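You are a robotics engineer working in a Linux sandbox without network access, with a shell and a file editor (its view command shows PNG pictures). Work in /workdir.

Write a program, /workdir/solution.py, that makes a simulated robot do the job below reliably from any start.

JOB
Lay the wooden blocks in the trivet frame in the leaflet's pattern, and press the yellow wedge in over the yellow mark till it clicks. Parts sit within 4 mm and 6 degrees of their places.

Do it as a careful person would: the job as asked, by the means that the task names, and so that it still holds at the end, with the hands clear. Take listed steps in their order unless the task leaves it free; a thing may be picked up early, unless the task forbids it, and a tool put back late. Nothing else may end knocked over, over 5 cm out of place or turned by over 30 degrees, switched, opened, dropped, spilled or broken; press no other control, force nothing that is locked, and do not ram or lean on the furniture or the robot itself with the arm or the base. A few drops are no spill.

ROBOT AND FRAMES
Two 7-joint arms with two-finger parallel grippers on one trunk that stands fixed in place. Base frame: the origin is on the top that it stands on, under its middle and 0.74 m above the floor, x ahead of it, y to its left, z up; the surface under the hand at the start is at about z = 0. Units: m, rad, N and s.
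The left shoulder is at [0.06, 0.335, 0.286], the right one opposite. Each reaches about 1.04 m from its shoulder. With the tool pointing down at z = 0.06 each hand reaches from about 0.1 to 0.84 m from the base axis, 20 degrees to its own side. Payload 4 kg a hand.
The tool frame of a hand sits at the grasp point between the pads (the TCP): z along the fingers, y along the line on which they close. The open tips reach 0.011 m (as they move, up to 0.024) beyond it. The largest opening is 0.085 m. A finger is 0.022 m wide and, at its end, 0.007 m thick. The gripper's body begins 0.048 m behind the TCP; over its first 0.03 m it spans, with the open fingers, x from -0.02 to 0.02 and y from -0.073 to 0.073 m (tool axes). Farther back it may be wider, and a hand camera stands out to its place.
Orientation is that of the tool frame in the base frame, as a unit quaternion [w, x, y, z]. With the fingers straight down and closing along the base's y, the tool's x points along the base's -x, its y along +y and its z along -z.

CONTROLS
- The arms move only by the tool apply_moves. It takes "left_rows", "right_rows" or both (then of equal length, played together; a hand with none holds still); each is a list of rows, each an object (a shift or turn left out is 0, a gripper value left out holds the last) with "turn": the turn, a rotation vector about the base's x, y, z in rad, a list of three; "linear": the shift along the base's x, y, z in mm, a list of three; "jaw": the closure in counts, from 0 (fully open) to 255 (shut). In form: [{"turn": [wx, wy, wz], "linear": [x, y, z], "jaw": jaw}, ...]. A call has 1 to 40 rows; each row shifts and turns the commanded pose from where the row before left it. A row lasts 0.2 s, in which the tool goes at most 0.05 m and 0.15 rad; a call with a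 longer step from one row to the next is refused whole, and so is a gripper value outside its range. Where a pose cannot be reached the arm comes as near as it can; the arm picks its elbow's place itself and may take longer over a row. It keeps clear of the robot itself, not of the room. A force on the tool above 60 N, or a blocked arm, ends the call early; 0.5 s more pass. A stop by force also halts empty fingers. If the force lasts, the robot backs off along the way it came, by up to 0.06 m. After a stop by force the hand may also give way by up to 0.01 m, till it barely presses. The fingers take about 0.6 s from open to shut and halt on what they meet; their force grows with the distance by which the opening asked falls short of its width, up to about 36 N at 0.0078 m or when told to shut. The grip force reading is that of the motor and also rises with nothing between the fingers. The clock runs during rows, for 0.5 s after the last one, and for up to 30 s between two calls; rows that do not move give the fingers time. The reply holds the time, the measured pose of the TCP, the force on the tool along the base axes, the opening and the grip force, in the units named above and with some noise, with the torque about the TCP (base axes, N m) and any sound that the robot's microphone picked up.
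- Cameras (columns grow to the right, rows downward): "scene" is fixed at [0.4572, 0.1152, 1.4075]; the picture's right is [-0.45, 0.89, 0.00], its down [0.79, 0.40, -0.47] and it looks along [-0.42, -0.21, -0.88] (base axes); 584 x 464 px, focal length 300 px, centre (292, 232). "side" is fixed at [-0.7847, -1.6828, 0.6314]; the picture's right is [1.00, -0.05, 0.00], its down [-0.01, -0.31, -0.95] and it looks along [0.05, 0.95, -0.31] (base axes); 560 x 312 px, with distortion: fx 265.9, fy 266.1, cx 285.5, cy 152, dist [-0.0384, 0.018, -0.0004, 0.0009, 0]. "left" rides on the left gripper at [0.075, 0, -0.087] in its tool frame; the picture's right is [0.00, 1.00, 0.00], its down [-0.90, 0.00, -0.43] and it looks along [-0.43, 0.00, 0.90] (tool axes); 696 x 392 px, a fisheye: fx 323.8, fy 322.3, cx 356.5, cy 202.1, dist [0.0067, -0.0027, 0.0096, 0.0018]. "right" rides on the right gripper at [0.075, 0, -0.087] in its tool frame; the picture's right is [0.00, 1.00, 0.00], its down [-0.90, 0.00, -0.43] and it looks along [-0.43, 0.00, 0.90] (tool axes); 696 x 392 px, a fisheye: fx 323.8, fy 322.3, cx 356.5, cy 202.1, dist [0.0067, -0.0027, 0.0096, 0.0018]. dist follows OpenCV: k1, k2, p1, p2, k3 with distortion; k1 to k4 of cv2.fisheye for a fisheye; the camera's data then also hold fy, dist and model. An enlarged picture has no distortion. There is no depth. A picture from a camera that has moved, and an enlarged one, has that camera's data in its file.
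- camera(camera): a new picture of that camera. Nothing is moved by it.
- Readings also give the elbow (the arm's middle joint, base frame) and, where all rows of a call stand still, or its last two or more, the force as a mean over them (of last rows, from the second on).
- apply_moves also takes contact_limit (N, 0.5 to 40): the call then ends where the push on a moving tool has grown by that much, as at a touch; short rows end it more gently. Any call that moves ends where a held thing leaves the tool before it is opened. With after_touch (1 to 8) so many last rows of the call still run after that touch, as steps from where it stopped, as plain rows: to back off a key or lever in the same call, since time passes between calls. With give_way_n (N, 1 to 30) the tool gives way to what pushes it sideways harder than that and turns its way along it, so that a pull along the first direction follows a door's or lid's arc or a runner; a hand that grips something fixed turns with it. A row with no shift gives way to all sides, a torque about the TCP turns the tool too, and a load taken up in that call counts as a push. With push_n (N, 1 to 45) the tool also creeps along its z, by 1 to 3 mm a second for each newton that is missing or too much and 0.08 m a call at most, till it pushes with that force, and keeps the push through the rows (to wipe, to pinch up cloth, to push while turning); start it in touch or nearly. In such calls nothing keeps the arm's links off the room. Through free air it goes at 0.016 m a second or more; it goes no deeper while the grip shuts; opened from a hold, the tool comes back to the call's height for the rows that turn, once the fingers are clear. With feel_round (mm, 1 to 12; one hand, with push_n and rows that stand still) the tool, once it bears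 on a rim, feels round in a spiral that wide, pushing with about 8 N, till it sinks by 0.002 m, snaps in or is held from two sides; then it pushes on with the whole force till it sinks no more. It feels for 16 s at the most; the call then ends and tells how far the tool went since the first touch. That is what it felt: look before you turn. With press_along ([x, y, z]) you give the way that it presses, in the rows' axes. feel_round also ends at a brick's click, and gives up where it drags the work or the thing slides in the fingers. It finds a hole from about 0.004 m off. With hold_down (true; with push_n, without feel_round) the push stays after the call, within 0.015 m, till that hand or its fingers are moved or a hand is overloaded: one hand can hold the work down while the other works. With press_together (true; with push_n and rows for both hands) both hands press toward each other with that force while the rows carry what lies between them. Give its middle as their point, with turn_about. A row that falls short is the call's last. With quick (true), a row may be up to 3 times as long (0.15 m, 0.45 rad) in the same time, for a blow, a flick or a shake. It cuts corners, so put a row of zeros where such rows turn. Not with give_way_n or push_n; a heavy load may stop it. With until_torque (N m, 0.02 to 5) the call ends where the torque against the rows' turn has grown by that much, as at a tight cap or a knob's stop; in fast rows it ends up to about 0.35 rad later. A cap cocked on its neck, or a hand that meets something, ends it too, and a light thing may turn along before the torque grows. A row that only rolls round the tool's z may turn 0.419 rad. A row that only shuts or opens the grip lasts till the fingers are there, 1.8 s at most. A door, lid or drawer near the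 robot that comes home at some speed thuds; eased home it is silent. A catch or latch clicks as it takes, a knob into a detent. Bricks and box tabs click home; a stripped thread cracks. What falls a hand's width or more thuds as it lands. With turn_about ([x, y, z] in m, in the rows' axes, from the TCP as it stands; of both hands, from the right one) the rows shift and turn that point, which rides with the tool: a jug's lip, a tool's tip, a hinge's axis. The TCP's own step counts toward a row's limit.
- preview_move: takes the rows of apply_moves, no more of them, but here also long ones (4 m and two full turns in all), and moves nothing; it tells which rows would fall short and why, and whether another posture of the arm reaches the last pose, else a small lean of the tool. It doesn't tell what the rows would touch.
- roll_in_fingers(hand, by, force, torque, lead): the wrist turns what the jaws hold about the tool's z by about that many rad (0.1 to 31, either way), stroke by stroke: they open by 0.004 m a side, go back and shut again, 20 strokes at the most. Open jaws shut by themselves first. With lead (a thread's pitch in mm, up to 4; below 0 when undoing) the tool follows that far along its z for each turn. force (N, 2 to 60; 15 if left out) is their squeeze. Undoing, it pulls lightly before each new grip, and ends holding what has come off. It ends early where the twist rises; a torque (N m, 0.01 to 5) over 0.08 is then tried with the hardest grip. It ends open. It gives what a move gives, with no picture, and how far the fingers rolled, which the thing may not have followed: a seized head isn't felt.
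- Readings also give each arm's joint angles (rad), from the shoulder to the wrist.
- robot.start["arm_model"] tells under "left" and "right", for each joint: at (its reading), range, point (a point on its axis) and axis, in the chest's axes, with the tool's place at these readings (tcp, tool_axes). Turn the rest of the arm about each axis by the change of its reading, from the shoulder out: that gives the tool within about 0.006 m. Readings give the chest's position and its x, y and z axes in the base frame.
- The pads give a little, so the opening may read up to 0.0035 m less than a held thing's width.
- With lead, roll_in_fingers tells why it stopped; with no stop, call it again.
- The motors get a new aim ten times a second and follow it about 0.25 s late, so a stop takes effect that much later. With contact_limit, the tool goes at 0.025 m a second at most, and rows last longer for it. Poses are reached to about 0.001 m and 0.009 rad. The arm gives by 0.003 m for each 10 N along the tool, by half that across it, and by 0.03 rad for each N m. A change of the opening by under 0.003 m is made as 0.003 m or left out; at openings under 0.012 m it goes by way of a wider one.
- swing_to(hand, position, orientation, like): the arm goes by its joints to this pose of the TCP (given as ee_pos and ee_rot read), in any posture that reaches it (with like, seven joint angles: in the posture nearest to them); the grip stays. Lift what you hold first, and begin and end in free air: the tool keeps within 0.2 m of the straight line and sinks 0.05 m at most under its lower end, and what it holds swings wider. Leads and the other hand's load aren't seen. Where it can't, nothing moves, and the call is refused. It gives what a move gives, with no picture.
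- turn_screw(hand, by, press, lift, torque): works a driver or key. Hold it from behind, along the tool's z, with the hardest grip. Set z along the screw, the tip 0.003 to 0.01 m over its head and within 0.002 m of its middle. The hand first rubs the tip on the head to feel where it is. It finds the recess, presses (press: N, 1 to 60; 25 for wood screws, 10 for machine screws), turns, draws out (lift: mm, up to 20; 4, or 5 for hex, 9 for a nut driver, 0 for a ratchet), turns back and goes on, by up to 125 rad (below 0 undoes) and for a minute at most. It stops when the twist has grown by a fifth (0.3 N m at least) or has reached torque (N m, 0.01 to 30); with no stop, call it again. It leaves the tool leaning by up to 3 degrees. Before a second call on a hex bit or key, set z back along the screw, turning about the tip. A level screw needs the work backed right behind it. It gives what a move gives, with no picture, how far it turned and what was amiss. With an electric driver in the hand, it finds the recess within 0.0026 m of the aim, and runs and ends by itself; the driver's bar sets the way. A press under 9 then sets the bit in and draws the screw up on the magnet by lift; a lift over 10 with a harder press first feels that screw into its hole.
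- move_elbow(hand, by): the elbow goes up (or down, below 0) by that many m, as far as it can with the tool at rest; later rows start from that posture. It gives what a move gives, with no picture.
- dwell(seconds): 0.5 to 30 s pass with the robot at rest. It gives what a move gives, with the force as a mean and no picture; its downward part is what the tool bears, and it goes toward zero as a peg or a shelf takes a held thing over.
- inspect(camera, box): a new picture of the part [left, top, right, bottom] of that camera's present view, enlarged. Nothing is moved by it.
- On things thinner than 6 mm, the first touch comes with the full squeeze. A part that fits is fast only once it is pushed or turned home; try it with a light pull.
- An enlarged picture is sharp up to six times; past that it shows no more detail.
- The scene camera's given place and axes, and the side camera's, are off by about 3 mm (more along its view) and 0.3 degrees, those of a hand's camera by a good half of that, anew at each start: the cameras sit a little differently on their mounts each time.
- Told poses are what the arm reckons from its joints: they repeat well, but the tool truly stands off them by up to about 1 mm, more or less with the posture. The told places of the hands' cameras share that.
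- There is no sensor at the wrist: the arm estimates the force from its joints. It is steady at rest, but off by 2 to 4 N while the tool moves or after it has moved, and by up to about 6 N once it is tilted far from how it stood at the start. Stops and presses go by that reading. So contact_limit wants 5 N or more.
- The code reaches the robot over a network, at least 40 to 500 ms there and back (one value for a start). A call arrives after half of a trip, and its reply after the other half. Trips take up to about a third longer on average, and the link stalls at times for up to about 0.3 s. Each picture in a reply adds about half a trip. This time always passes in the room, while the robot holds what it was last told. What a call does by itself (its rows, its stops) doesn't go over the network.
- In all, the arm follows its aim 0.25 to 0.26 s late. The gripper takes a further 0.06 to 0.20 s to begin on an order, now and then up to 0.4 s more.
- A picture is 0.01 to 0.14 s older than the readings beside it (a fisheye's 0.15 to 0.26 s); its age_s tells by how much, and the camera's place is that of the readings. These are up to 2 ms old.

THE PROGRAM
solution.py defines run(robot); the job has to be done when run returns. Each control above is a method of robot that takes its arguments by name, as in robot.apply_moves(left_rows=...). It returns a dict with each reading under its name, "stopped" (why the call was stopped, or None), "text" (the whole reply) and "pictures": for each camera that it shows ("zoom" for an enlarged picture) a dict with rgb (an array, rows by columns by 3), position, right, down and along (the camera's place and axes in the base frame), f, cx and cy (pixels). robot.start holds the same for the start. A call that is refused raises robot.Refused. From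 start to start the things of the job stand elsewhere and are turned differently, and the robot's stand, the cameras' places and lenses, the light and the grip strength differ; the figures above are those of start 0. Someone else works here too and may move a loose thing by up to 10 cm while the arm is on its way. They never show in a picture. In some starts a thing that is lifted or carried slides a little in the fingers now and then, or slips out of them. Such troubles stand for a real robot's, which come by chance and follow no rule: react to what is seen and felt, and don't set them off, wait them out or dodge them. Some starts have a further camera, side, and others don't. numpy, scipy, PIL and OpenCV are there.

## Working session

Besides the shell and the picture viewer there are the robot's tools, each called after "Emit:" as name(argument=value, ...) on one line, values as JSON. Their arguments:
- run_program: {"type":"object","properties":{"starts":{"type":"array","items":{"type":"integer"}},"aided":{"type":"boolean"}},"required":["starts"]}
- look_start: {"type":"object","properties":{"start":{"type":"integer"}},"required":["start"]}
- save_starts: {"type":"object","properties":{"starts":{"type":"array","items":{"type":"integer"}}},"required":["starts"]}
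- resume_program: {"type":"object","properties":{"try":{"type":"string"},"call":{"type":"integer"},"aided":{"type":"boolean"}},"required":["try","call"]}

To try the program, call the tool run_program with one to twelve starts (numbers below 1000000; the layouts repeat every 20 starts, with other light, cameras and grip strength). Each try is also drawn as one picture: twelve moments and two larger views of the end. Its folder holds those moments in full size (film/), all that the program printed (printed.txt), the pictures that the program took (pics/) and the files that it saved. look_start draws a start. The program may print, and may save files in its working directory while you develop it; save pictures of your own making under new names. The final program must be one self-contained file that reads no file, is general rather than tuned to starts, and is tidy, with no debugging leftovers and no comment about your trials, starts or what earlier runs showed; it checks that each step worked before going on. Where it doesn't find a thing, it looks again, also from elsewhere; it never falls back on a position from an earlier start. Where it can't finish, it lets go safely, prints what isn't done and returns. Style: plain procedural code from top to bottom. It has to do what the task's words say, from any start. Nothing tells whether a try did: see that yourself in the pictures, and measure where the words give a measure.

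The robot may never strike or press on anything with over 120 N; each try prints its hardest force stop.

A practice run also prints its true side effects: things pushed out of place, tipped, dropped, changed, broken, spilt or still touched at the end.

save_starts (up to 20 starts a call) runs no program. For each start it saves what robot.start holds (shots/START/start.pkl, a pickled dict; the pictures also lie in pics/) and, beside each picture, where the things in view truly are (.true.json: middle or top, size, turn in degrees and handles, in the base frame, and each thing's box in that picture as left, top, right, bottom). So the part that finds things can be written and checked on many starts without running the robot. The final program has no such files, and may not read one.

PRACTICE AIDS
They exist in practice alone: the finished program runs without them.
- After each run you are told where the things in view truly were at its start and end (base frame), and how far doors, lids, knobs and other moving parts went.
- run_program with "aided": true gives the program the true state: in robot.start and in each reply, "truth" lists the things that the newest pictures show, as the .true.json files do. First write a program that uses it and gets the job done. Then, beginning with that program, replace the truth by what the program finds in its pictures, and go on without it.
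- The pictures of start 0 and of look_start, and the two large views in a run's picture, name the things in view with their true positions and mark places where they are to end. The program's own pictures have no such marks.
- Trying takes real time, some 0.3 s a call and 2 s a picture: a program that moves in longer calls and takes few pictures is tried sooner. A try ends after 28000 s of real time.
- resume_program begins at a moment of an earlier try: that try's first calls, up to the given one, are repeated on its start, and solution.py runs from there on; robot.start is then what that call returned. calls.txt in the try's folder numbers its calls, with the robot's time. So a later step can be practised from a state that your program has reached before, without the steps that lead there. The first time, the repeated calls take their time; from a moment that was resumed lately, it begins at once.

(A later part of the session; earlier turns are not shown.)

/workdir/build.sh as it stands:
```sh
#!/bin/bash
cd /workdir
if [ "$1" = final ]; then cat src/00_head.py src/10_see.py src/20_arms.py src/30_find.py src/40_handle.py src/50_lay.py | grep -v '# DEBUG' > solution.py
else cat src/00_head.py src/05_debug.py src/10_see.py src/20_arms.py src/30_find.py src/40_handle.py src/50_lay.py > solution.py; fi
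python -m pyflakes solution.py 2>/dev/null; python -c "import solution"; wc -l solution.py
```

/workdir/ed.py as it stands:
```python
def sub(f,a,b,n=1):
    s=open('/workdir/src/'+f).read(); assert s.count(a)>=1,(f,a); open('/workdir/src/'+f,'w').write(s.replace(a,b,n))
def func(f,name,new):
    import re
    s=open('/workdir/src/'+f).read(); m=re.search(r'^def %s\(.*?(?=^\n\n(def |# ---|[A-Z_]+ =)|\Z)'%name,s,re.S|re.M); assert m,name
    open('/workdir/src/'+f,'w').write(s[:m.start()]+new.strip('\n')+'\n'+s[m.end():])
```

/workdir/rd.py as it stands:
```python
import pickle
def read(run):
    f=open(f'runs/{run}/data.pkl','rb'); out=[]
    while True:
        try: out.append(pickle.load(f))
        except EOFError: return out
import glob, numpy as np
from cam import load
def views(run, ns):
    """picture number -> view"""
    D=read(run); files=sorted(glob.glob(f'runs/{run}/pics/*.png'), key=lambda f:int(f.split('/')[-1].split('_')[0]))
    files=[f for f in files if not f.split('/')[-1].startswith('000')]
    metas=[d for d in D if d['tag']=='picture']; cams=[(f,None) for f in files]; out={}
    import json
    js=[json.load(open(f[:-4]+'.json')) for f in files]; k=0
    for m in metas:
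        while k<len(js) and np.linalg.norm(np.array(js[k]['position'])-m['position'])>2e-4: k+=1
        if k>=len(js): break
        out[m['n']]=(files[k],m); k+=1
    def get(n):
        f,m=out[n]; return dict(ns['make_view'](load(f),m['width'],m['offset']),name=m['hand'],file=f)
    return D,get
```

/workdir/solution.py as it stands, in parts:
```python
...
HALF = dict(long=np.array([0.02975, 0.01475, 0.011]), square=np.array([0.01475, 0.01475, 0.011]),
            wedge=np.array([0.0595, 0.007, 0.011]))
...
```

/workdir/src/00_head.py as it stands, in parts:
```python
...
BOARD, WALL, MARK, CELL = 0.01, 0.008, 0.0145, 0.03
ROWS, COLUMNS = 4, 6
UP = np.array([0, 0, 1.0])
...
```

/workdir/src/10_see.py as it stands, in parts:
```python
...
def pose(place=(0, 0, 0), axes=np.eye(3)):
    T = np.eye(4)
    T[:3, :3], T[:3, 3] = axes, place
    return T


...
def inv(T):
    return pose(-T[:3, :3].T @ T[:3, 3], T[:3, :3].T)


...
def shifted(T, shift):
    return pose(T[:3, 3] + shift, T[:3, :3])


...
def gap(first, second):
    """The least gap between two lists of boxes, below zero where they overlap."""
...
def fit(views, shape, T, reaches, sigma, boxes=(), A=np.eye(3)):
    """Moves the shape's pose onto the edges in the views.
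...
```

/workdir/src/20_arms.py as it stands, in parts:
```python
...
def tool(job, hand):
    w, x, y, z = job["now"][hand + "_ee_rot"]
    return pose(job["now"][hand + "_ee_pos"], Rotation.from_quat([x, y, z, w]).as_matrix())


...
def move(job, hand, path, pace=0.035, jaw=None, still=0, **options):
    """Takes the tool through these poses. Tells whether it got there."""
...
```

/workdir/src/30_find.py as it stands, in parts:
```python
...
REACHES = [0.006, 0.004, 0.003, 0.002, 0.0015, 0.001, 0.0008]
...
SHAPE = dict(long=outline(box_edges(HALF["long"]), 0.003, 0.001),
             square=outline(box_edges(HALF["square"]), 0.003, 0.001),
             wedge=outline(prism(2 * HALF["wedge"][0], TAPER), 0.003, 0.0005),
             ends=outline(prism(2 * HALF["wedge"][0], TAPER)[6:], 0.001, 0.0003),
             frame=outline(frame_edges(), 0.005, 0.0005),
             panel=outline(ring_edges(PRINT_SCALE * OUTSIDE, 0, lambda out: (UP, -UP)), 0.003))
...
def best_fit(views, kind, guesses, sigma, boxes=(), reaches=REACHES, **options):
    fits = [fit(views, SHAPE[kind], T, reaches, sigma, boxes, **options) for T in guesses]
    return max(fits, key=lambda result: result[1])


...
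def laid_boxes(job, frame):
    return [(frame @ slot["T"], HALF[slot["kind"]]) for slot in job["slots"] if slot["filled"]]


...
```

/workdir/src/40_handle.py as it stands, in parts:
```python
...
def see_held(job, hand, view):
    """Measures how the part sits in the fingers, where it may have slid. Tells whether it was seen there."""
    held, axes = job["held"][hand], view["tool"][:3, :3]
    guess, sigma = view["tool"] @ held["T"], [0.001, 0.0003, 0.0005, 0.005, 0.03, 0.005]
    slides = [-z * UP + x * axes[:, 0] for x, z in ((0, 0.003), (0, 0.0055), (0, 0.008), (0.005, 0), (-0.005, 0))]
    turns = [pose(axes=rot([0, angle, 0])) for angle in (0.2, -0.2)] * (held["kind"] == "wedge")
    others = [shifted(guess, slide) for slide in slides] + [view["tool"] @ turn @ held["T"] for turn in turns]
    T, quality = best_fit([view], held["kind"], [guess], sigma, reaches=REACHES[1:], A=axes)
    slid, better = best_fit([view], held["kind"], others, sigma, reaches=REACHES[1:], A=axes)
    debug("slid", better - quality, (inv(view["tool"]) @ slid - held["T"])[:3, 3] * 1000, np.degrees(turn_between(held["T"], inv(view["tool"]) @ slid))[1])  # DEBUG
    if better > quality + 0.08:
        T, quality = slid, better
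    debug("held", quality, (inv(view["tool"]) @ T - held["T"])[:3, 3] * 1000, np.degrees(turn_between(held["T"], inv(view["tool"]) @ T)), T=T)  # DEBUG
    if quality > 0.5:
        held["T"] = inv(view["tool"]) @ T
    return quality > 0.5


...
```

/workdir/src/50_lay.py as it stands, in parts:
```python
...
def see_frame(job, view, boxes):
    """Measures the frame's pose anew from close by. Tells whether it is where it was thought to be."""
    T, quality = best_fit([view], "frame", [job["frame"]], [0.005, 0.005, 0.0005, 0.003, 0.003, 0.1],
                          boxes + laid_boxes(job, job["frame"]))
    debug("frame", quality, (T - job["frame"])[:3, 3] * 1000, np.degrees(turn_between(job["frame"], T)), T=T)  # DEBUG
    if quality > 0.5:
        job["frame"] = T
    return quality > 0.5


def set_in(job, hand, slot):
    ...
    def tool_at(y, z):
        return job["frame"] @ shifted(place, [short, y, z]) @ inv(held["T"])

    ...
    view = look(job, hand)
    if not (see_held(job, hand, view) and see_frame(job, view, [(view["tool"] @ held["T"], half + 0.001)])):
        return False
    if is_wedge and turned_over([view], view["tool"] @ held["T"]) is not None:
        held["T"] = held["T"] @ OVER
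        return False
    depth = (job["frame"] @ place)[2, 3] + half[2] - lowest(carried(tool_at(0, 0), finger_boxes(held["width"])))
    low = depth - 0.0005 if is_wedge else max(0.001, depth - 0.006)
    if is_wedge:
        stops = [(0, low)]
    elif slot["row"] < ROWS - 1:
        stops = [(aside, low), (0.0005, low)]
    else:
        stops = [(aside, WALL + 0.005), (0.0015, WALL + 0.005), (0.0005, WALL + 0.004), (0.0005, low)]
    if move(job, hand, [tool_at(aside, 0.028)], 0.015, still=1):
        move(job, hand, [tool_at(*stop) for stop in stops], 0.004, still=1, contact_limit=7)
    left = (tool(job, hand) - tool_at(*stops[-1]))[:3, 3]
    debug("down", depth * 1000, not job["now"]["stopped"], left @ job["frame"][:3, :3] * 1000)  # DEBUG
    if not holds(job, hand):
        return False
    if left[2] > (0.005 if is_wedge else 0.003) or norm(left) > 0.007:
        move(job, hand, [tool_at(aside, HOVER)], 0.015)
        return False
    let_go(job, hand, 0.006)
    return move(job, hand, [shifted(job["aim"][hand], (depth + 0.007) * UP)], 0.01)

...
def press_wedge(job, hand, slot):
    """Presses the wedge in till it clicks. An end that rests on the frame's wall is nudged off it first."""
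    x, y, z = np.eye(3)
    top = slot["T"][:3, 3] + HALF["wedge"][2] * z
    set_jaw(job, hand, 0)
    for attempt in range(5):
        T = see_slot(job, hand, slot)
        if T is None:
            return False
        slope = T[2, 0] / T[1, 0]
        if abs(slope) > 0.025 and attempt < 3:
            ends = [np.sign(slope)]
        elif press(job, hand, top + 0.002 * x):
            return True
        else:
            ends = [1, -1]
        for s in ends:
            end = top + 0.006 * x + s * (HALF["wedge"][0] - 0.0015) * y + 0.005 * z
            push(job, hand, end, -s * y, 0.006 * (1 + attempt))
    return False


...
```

```bash
cd /workdir; cp -r src src_bak_025; cat > tidy2.py <<'EOF'
from ed import sub, func
f='50_lay.py'
sub(f,'''    T, quality = best_fit([view], "frame", [job["frame"]], [0.005, 0.005, 0.0005, 0.003, 0.003, 0.1],
                          boxes + laid_boxes(job, job["frame"]))
''','''    frame, sigma = job["frame"], [0.005, 0.005, 0.0005, 0.003, 0.003, 0.005]
    fits = [fit([view], SHAPE["frame"], frame @ pose([x, y, 0]), REACHES, sigma, boxes + laid_boxes(job, frame))
            for x, y in 0.0025 * np.array([[0, 0], [1, 0], [0, 1], [-1, 0], [0, -1]])]
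    T, quality = max(fits, key=lambda result: result[1] - 20 * norm((result[0] - frame)[:2, 3]))
''')
sub(f,'''    if is_wedge:
        stops = [(0, low)]
    elif slot["row"] < ROWS - 1:
        stops = [(aside, low), (0.0005, low)]
    else:
        stops = [(aside, WALL + 0.005), (0.0015, WALL + 0.005), (0.0005, WALL + 0.004), (0.0005, low)]
    if move(job, hand, [tool_at(aside, 0.028)], 0.015, still=1):
        move(job, hand, [tool_at(*stop) for stop in stops], 0.004, still=1, contact_limit=7)
    left = (tool(job, hand) - tool_at(*stops[-1]))[:3, 3]
''','''    last_row = slot["row"] == ROWS - 1
    if is_wedge:
        stops = [(0, low)]
    elif last_row:
        stops = [(aside, WALL + 0.005), (0.0015, WALL + 0.005), (0.0005, WALL + 0.004), (0.0005, low)]
    else:
        stops = [(aside, low), (0.0005, low)]
    path = [tool_at(*stop) for stop in stops]
    if move(job, hand, [tool_at(aside, 0.028)], 0.015, still=1):
        if not move(job, hand, path, 0.004, still=1, contact_limit=7) and last_row:
            here = job["aim"][hand]  # A block that has met the row beside it is over its gap.
            move(job, hand, [shifted(here, (path[-1] - here)[2, 3] * UP)], 0.004, still=1, contact_limit=7)
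    left = (tool(job, hand) - path[-1])[:3, 3]
''')
f='40_handle.py'
sub(f,'''    if quality > 0.5:
        held["T"] = inv(view["tool"]) @ T
    return quality > 0.5
''','''    if quality < (0.5 if held["kind"] == "wedge" else 0.35):
        return False
    held["T"] = inv(view["tool"]) @ T
    return True
''')
EOF
python tidy2.py && ./build.sh final && python lint.py && ./build.sh && cat res.py && grep " state " runs/025_start107/log.txt runs/025_start132/log.txt | awk '{print $1,$4,$5}' | tr '\n' ';'
```

```text
1553 solution.py
lines 1554 over 120 0 longest 120
undefined set()
1637 solution.py
"""res.py RUN:CLOCK ...: embeds the saved states nearest to CLOCK in solution.py and prints the calls to resume from."""
import sys,re
from rd import read
S={}
for a in sys.argv[1:]:
    run,clock=a.split(':'); clock=float(clock)
    d=min((d for d in read(run) if d['tag']=='state'),key=lambda d:abs(d['clock']-clock))
    S[d['clock']]=d['state']; print(run,d['clock'])
    for l in open(f'runs/{run}/calls.txt').read().split('\n'):
        m=re.search(r'([\d.]+) s',l)
        if m and abs(float(m.group(1))-d['clock'])<0.6: print('   ',l[:150])
s=open('solution.py').read()
s=re.sub(r'RESUME = .*',lambda m:'RESUME = '+repr(S),s,count=1); open('solution.py','w').write(s)
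runs/025_start107/log.txt:119 0 118.60;runs/025_start107/log.txt:182 1 181.50;runs/025_start107/log.txt:233 2 233.40;runs/025_start107/log.txt:265 3 265.00;runs/025_start107/log.txt:318 4 318.50;runs/025_start107/log.txt:353 5 353.10;runs/025_start107/log.txt:391 6 391.20;runs/025_start107/log.txt:430 6 429.60;runs/025_start107/log.txt:497 7 496.80;runs/025_start107/log.txt:528 8 527.70;runs/025_start107/log.txt:560 9 559.80;runs/025_start107/log.txt:595 10 595.20;runs/025_start107/log.txt:636 11 636.20;runs/025_start107/log.txt:679 12 678.80;runs/025_start107/log.txt:755 12 754.60;runs/025_start107/log.txt:802 13 801.70;runs/025_start107/log.txt:840 13 839.70;runs/025_start107/log.txt:913 13 913.30;runs/025_start107/log.txt:960 14 959.60;runs/025_start132/log.txt:54 0 54.30;runs/025_start132/log.txt:144 1 144.10;runs/025_start132/log.txt:195 1 195.30;runs/025_start132/log.txt:243 2 242.80;runs/025_start132/log.txt:290 3 290.30;runs/025_start132/log.txt:319 3 319.20;runs/025_start132/log.txt:353 4 352.70;runs/025_start132/log.txt:413 5 413.10;runs/025_start132/log.txt:458 6 457.60;runs/025_start132/log.txt:489 6 489.40;runs/025_start132/log.txt:522 7 521.70;runs/025_start132/log.txt:557 8 557.00;runs/025_start132/log.txt:587 8 587.10;runs/025_start132/log.txt:621 9 621.30;runs/025_start132/log.txt:666 10 665.90;runs/025_start132/log.txt:711 11 711.30;runs/025_start132/log.txt:755 12 754.90;runs/025_start132/log.txt:834 12 833.50;runs/025_start132/log.txt:885 13 885.30;runs/025_start132/log.txt:945 13 944.70;runs/025_start132/log.txt:1008 14 1007.60;
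```

```bash
cd /workdir; python res.py 025_start107:678.8 025_start132:754.9; sed -i 's/(0.0015, WALL + 0.005), (0.0005, WALL + 0.004)/(0.004, WALL + 0.005), (0.0005, WALL + 0.004)/' solution.py; grep -n "WALL + 0.005" solution.py
```

```text
025_start107 678.8
    340 678.8 s apply_moves
    341 679.0 s camera
025_start132 754.9
    381 754.9 s apply_moves
    382 755.2 s camera
1388:        stops = [(aside, WALL + 0.005), (0.004, WALL + 0.005), (0.0005, WALL + 0.004), (0.0005, low)]
```

Emit:
resume_program(try="025_start107", call=340)

```text
start 107: the program ran to its end; ended at 889 s after 101 calls; force stops 0; side effects: none; picture: runs/026_start107/film.png
truly, at the start (base frame, m): trivet frame middle [0.285, -0.03, 0.019], turned -90.0 degrees; long walnut block middle [0.391, -0.331, 0.021], turned 26.0 degrees; long maple block middle [0.435, -0.146, 0.021], turned -22.0 degrees; long cherry block middle [0.313, -0.21, 0.021], turned 57.0 degrees; square maple block middle [0.183, 0.261, 0.017], turned 102.0 degrees; long cherry block middle [0.422, 0.34, 0.021], turned -19.0 degrees; long walnut block middle [0.43, -0.22, 0.021], turned -84.0 degrees; square maple block middle [0.167, -0.237, 0.011], turned 115.0 degrees; square cherry block middle [0.289, 0.113, 0.021], turned 95.0 degrees; long walnut block middle [0.158, 0.169, 0.011], turned 129.0 degrees; long maple block middle [0.371, -0.41, 0.021], turned -136.0 degrees; square cherry block middle [0.286, 0.222, 0.021], turned 74.0 degrees; long maple block middle [0.437, 0.136, 0.021], turned 21.0 degrees; long cherry block middle [0.446, 0.076, 0.021], turned -7.0 degrees; long walnut block middle [0.21, -0.396, 0.021], turned 136.0 degrees; locking wedge middle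 [0.42, -0.03, 0.021], turned 0.0 degrees
truly, at the end (base frame, m): trivet frame middle [0.285, -0.03, 0.019], turned -90.0 degrees; long walnut block middle [0.331, 0.038, 0.029], turned 90.0 degrees; long maple block middle [0.331, -0.022, 0.029], turned 90.0 degrees; long cherry block middle [0.331, -0.082, 0.029], turned 90.0 degrees; square maple block middle [0.301, -0.097, 0.029], turned 0.0 degrees; long cherry block middle [0.241, -0.022, 0.029], turned -90.0 degrees; long walnut block middle [0.301, -0.052, 0.029], turned -90.0 degrees; square maple block middle [0.301, 0.053, 0.029], turned -180.0 degrees; square cherry block middle [0.271, 0.053, 0.029], turned 90.0 degrees; long walnut block middle [0.271, 0.008, 0.029], turned 90.0 degrees; long maple block middle [0.271, -0.052, 0.029], turned -90.0 degrees; square cherry block middle [0.271, -0.097, 0.029], turned 0.0 degrees; long maple block middle [0.241, 0.038, 0.029], turned -90.0 degrees; long cherry block middle [0.301, 0.008, 0.029], turned -90.0 degrees; long walnut block middle [0.241, -0.082, 0.029], turned 90.0 degrees; locking wedge middle [0.285, -0.12, 0.029], turned 90.0 degrees
filled 15 pictures 18
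```

Emit:
resume_program(try="025_start132", call=381)

```text
start 132: the program ran to its end; ended at 951 s after 95 calls; force stops 0; side effects: none; picture: runs/027_start132/film.png
truly, at the start (base frame, m): trivet frame middle [0.266, 0.067, 0.019], turned -64.0 degrees; long walnut block middle [0.384, -0.294, 0.021], turned -8.0 degrees; long maple block middle [0.351, -0.111, 0.021], turned 98.0 degrees; long cherry block middle [0.481, -0.221, 0.021], turned 86.0 degrees; square maple block middle [0.201, 0.436, 0.021], turned 25.0 degrees; long cherry block middle [0.372, 0.402, 0.021], turned 78.0 degrees; long walnut block middle [0.47, -0.037, 0.021], turned 78.0 degrees; square maple block middle [0.189, -0.192, 0.019], turned -38.0 degrees; square cherry block middle [0.3, 0.26, 0.021], turned -89.0 degrees; long walnut block middle [0.135, 0.257, 0.011], turned -141.0 degrees; long maple block middle [0.421, -0.224, 0.021], turned -94.0 degrees; square cherry block middle [0.286, 0.435, 0.021], turned -65.0 degrees; long maple block middle [0.478, 0.267, 0.021], turned 5.0 degrees; long cherry block middle [0.429, 0.196, 0.021], turned -96.0 degrees; long walnut block middle [0.186, -0.259, 0.019], turned 16.0 degrees; locking wedge middle [0.42, 0.07, 0.021], turned 0.0 degrees
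truly, at the end (base frame, m): trivet frame middle [0.266, 0.067, 0.019], turned -64.0 degrees; long walnut block middle [0.278, 0.148, 0.029], turned 116.0 degrees; long maple block middle [0.304, 0.094, 0.029], turned 116.0 degrees; long cherry block middle [0.33, 0.039, 0.029], turned 116.0 degrees; square maple block middle [0.31, 0.012, 0.029], turned 26.0 degrees; long cherry block middle [0.264, 0.108, 0.029], turned -64.0 degrees; long walnut block middle [0.29, 0.053, 0.029], turned 116.0 degrees; square maple block middle [0.245, 0.148, 0.029], turned -64.0 degrees; square cherry block middle [0.218, 0.135, 0.029], turned -64.0 degrees; long walnut block middle [0.237, 0.094, 0.029], turned 116.0 degrees; long maple block middle [0.197, 0.108, 0.029], turned -65.0 degrees; square cherry block middle [0.283, 0.0, 0.029], turned -154.0 degrees; long maple block middle [0.263, 0.04, 0.029], turned -64.0 degrees; long cherry block middle [0.223, 0.054, 0.029], turned -64.0 degrees; long walnut block middle [0.249, 0.0, 0.029], turned -64.0 degrees; locking wedge middle [0.305, -0.014, 0.029], turned -65.0 degrees
filled 15 pictures 17
```

```bash
cd /workdir; grep -hE "down|reply|FAILED|frame|slot|push" runs/026_start107/log.txt runs/027_start132/log.txt | cut -c1-150; cat runs/026_start107/printed.txt
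```

```text
708 p3 frame 0.929 [-0.156 0.283 -0.042] [0.058 0.053 0.080]
712 p3 reply left stopped in row 8 (left hand): the force on the tool changed by as much as was asked; the c []
714 p3 down 9.14 True [-0.5 -1.4 0.0]
721 p3 push True [0.039 0.609 0.279] 0
724 p4 frame 0.948 [-0.043 -0.485 -0.287] [-0.028 0.006 -0.045]
724 p4 slot 0.481 [0.873 0.437 -0.871] [0.991 0.517] 1
782 p10 frame 0.806 [-2.8 1.0 -0.4] [0.117 0.048 -0.050]
787 p10 down 8.74 True [0.090 0.049 0.629]
794 p10 push True [0.042 0.124 0.925] 0
797 p11 frame 0.829 [0.108 -0.105 0.022] [0.022 -0.004 0.018]
797 p11 slot 0.476 [0.3 0.2 -1.0] [1.0 -1.0] -2
824 p14 frame 0.923 [0.535 0.499 -0.245] [-0.026 0.117 0.198]
828 p14 down 5.26 True [-0.226 -0.957 0.300]
834 p15 frame 0.93 [-0.100 -0.268 -0.219] [-0.025 0.099 0.041]
834 p15 slot 0.965 [0.1 -0.4 2.7] [-3.4 -0.3 0.1]
841 p15 push True [-1.2 0.1 0.5] 0
846 p16 frame 0.927 [0.090 -0.273 -0.154] [-0.012 0.094 -0.045]
846 p16 slot 0.963 [-0.1 -0.6 2.9] [-3.6 0.6 -0.0]
853 p16 push True [-0.876 -0.986 -0.120] 0
859 p17 frame 0.932 [-0.071 0.061 -0.058] [-0.012 0.068 0.021]
859 p17 slot 0.97 [-0.0 -1.0 2.8] [-4.3 0.2 0.1]
866 p17 push True [-0.9 -0.5 -1.1] 0
872 p18 frame 0.94 [0.321 0.151 0.141] [0.027 0.047 -0.016]
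872 p18 slot 0.971 [-0.1 -0.9 3.0] [-4.5 0.3 0.1]
880 p18 reply right None ['heard: snap']
784 p3 frame 0.829 [0.0 -1.1 0.3] [-0.060 0.006 0.059]
789 p3 reply left stopped in row 8 (left hand): the force on the tool changed by as much as was asked; the c []
791 p3 down 8.27 True [-0.566 0.576 -0.227]
798 p3 push True [-0.200 0.176 -0.829] 0
802 p4 frame 0.909 [-0.083 0.412 0.316] [-0.088 -0.003 -0.002]
802 p4 slot 0.541 [0.898 0.488 -0.709] [1.5 1.0] 1
860 p10 frame 0.813 [-0.386 0.924 -0.232] [-0.002 -0.020 0.191]
865 p10 down 9.46 True [0.862 -0.556 -0.399]
873 p10 push True [0.884 -0.655 -0.562] 0
877 p11 frame 0.889 [0.227 0.094 -0.264] [0.020 -0.035 -0.095]
877 p11 slot 0.515 [0.3 0.2 -1.5] [1.000 0.500] 0
898 p14 frame 0.783 [-0.017 -0.409 0.121] [-0.011 0.049 -0.119]
902 p14 down 5.23 True [0.215 -0.004 -0.205]
908 p15 frame 0.859 [-0.298 0.025 0.039] [-0.018 0.013 -0.021]
908 p15 slot 0.893 [0.3 -0.9 2.5] [-4.5 -0.2 -0.2]
916 p15 push True [1.0 -0.2 -1.2] 0
921 p16 frame 0.857 [-0.010 0.105 0.077] [-0.009 0.028 -0.123]
921 p16 slot 0.931 [0.1 -0.7 3.2] [-4.0 0.9 -0.0]
929 p16 push True [-0.458 -0.076 -0.900] 0
934 p17 frame 0.872 [0.002 -0.057 0.031] [-0.021 0.074 0.020]
934 p17 slot 0.946 [0.274 0.198 0.494] [0.289 -0.445 -0.093]
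944 p17 reply right None ['heard: snap']
filled 15 pictures 18
```

```bash
cd /workdir; for r in runs/02[45]_start*; do echo "$r: $(awk '/plan .* wedge/{on=1} on && ($3=="slot"||$3=="push"||$3=="down")' $r/log.txt | cut -d' ' -f3- | sed 's/^slot [0-9.]* /S/; s/^push /P/; s/^down /D/' | tr '\n' '|' | cut -c1-420)"; done
```

```text
runs/024_start80: D6.39 True [0.029 -0.439 -0.371]|S[-0.1 -0.7 2.9] [-3.0 0.2 -0.1]|PTrue [-0.1 -1.1 0.3] 0|S[-0.2 -1.1 3.0] [-4.0 0.8 -0.1]|PTrue [-0.391 -0.089 0.127] 0|S[0.077 -0.320 0.243] [0.444 -0.399 -0.021]|
runs/024_start81: D7.22 True [-0.294 -0.063 0.552]|S[-0.2 1.6 5.6] [2.8 -0.1 0.2]|PTrue [0.0 0.4 -1.6] 0|S[0.1 -0.3 2.8] [-0.627 -0.408 0.061]|
runs/024_start82: D5.53 True [0.160 0.513 0.098]|S[0.1 0.8 3.5] [3.2 -0.3 -0.3]|PFalse [1.4 5.6 15.0] 0|S[-0.0 0.2 2.7] [0.036 -0.151 -0.238]|
runs/024_start83: D7.23 True [0.407 -0.941 0.479]|S[0.1 -0.6 5.2] [-3.4 0.2 -0.1]|PTrue [1.9 -0.9 0.4] 0|S[-0.0 -0.3 5.0] [-2.3 0.6 -0.2]|PTrue [1.5 -1.5 0.1] 0|S[0.1 -0.7 3.0] [-2.7 0.2 -0.1]|PTrue [-0.408 -0.187 -0.597] 0|S[0.3 -0.2 1.4] [-0.529 0.125 0.215]|
runs/024_start85: D6.2 False [0.3 -0.2 1.8]|S[-0.1 -1.2 5.7] [-3.8 -0.5 0.1]|S[0.0 -1.2 5.7] [-4.0 -1.1 0.2]|S[0.0 -1.2 5.6] [-4.0 -1.0 0.2]|S[-0.0 -0.3 2.8] [0.205 -0.473 0.205]|
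runs/024_start86: D6.44 True [0.709 0.535 0.458]|S[-0.3 0.7 5.6] [2.6 -0.0 0.4]|PTrue [0.438 0.602 0.732] 0|S[0.3 -0.3 2.6] [0.353 -0.387 0.295]|
runs/024_start88: D6.49 True [-0.776 -0.853 -0.510]|S[0.3 -0.1 4.9] [-4.7 0.2 0.1]|PTrue [-0.7 -2.0 -0.7] 0|S[0.3 -0.0 2.2] [-0.260 0.145 -0.293]|
runs/024_start89: D7.34 True [-0.285 -0.494 -0.644]|S[0.2 0.3 1.2] [-0.668 0.250 0.162]|
runs/024_start93: D5.62 True [0.028 -0.355 -0.127]|S[-0.1 -0.3 5.6] [-1.9 1.1 -0.5]|PTrue [-0.031 0.451 -0.118] 0|S[0.1 -0.2 5.7] [-4.3 -0.4 -0.4]|PTrue [0.548 -0.077 -0.350] 0|S[0.2 -0.1 5.9] [-4.1 -0.3 -0.3]|PTrue [1.5 -0.2 -0.2] 0|S[-0.1 0.5 2.9] [-0.111 0.766 -0.443]|
runs/024_start95: D6.85 True [-0.049 0.132 -0.259]|S[-0.1 -0.1 2.9] [-0.593 -0.412 -0.439]|
runs/024_start96: D6.52 True [0.596 -0.618 0.378]|S[0.2 -1.2 5.8] [-2.7 -0.3 -0.1]|PTrue [-0.035 0.391 -0.190] 0|S[0.2 -0.9 3.0] [-0.867 -0.132 0.086]|
runs/024_start99: D5.22 True [0.022 0.408 -0.233]|S[0.2 -0.7 3.0] [0.446 -0.303 0.062]|
runs/025_start104: D0.445 True [-0.969 -0.340 -0.223]|S[-0.3 2.1 5.6] [2.8 -0.1 0.2]|PTrue [-0.3 0.5 -1.1] 0|S[0.1 -0.7 3.5] [0.032 0.488 -0.379]|
runs/025_start107: D5.71 True [-0.612 -0.130 -0.772]|S[0.0 -0.7 4.4] [-5.0 0.4 -0.5]|PTrue [-0.511 -0.263 -0.847] 0|S[-0.0 -0.8 2.9] [-4.6 0.1 -0.8]|PTrue [0.283 0.320 -0.281] 0|S[-0.0 -0.7 4.9] [-4.5 0.3 -0.6]|PTrue [0.7 -1.1 -0.5] 0|S[-0.1 -0.7 2.9] [-4.6 0.9 -0.5]|
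runs/025_start110: D7.5 True [0.131 -0.504 0.580]|S[-0.2 -2.2 6.2] [-3.7 -0.5 -0.3]|PTrue [0.2 -0.4 -1.6] 0|S[0.3 0.3 4.1] [-0.579 -0.355 0.182]|
runs/025_start111: D6.12 True [1.1 -0.2 -0.2]|S[0.1 -0.6 3.1] [0.560 -0.128 -0.479]|
runs/025_start112: D5.37 True [-0.537 -0.163 -0.568]|S[-0.1 -0.4 5.2] [-4.6 0.4 -0.2]|PTrue [-0.182 0.679 -0.922] 0|S[0.1 0.3 2.8] [-0.202 -0.301 -0.490]|
runs/025_start114: D-1.57 True [0.1 -0.9 -1.2]|S[0.2 -0.1 2.9] [-0.554 -0.036 0.137]|
runs/025_start117: D5.63 True [-0.0 -1.1 1.2]|S[0.3 -1.1 5.2] [-4.0 -0.9 -0.2]|PTrue [0.383 -0.184 0.512] 0|S[0.2 -1.3 5.5] [-4.4 -1.1 -0.2]|PTrue [-0.061 -0.979 0.190] 0|S[0.1 -0.4 2.8] [-0.293 -0.150 -0.247]|
runs/025_start118: D2.18 True [0.2 0.5 -1.1]|S[-0.2 -0.4 4.3] [-0.354 0.158 -0.774]|
runs/025_start127: D5.33 True [-0.328 -0.359 -0.009]|S[-0.3 -0.2 1.1] [0.086 0.306 0.388]|
runs/025_start130: D5.23 True [0.172 0.455 -0.539]|S[-0.1 -0.7 2.1] [1.1 0.2 -0.1]|
runs/025_start131: D6.01 False [-0.3 1.1 1.2]|S[-0.1 1.6 4.1] [3.5 -0.3 -0.2]|PTrue [0.150 0.002 0.155] 0|S[-0.1 0.8 5.3] [2.7 -0.1 -0.1]|PTrue [0.7 -0.2 1.2] 0|S[0.5 -0.4 2.5] [-0.214 -0.473 -0.105]|
runs/025_start132: D5.27 True [-0.157 0.056 -0.215]|S[-0.1 0.1 3.6] [0.633 0.559 -0.161]|
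```

```bash
cd /workdir; python - <<'EOF'
from ed import sub
sub('50_lay.py','''(HALF["wedge"][0] - 0.0015) * y''','''(HALF["wedge"][0] - 0.002 - 0.0007 * attempt) * y''')
EOF
./build.sh final && python lint.py && ./build.sh; grep -n "^DROP\|^RESUME\|WALL + 0.005" solution.py
```

```text
1553 solution.py
lines 1554 over 120 0 longest 120
undefined set()
1637 solution.py
76:RESUME = None
82:DROP = 0.0
1388:        stops = [(aside, WALL + 0.005), (0.0015, WALL + 0.005), (0.0005, WALL + 0.004), (0.0005, low)]
```

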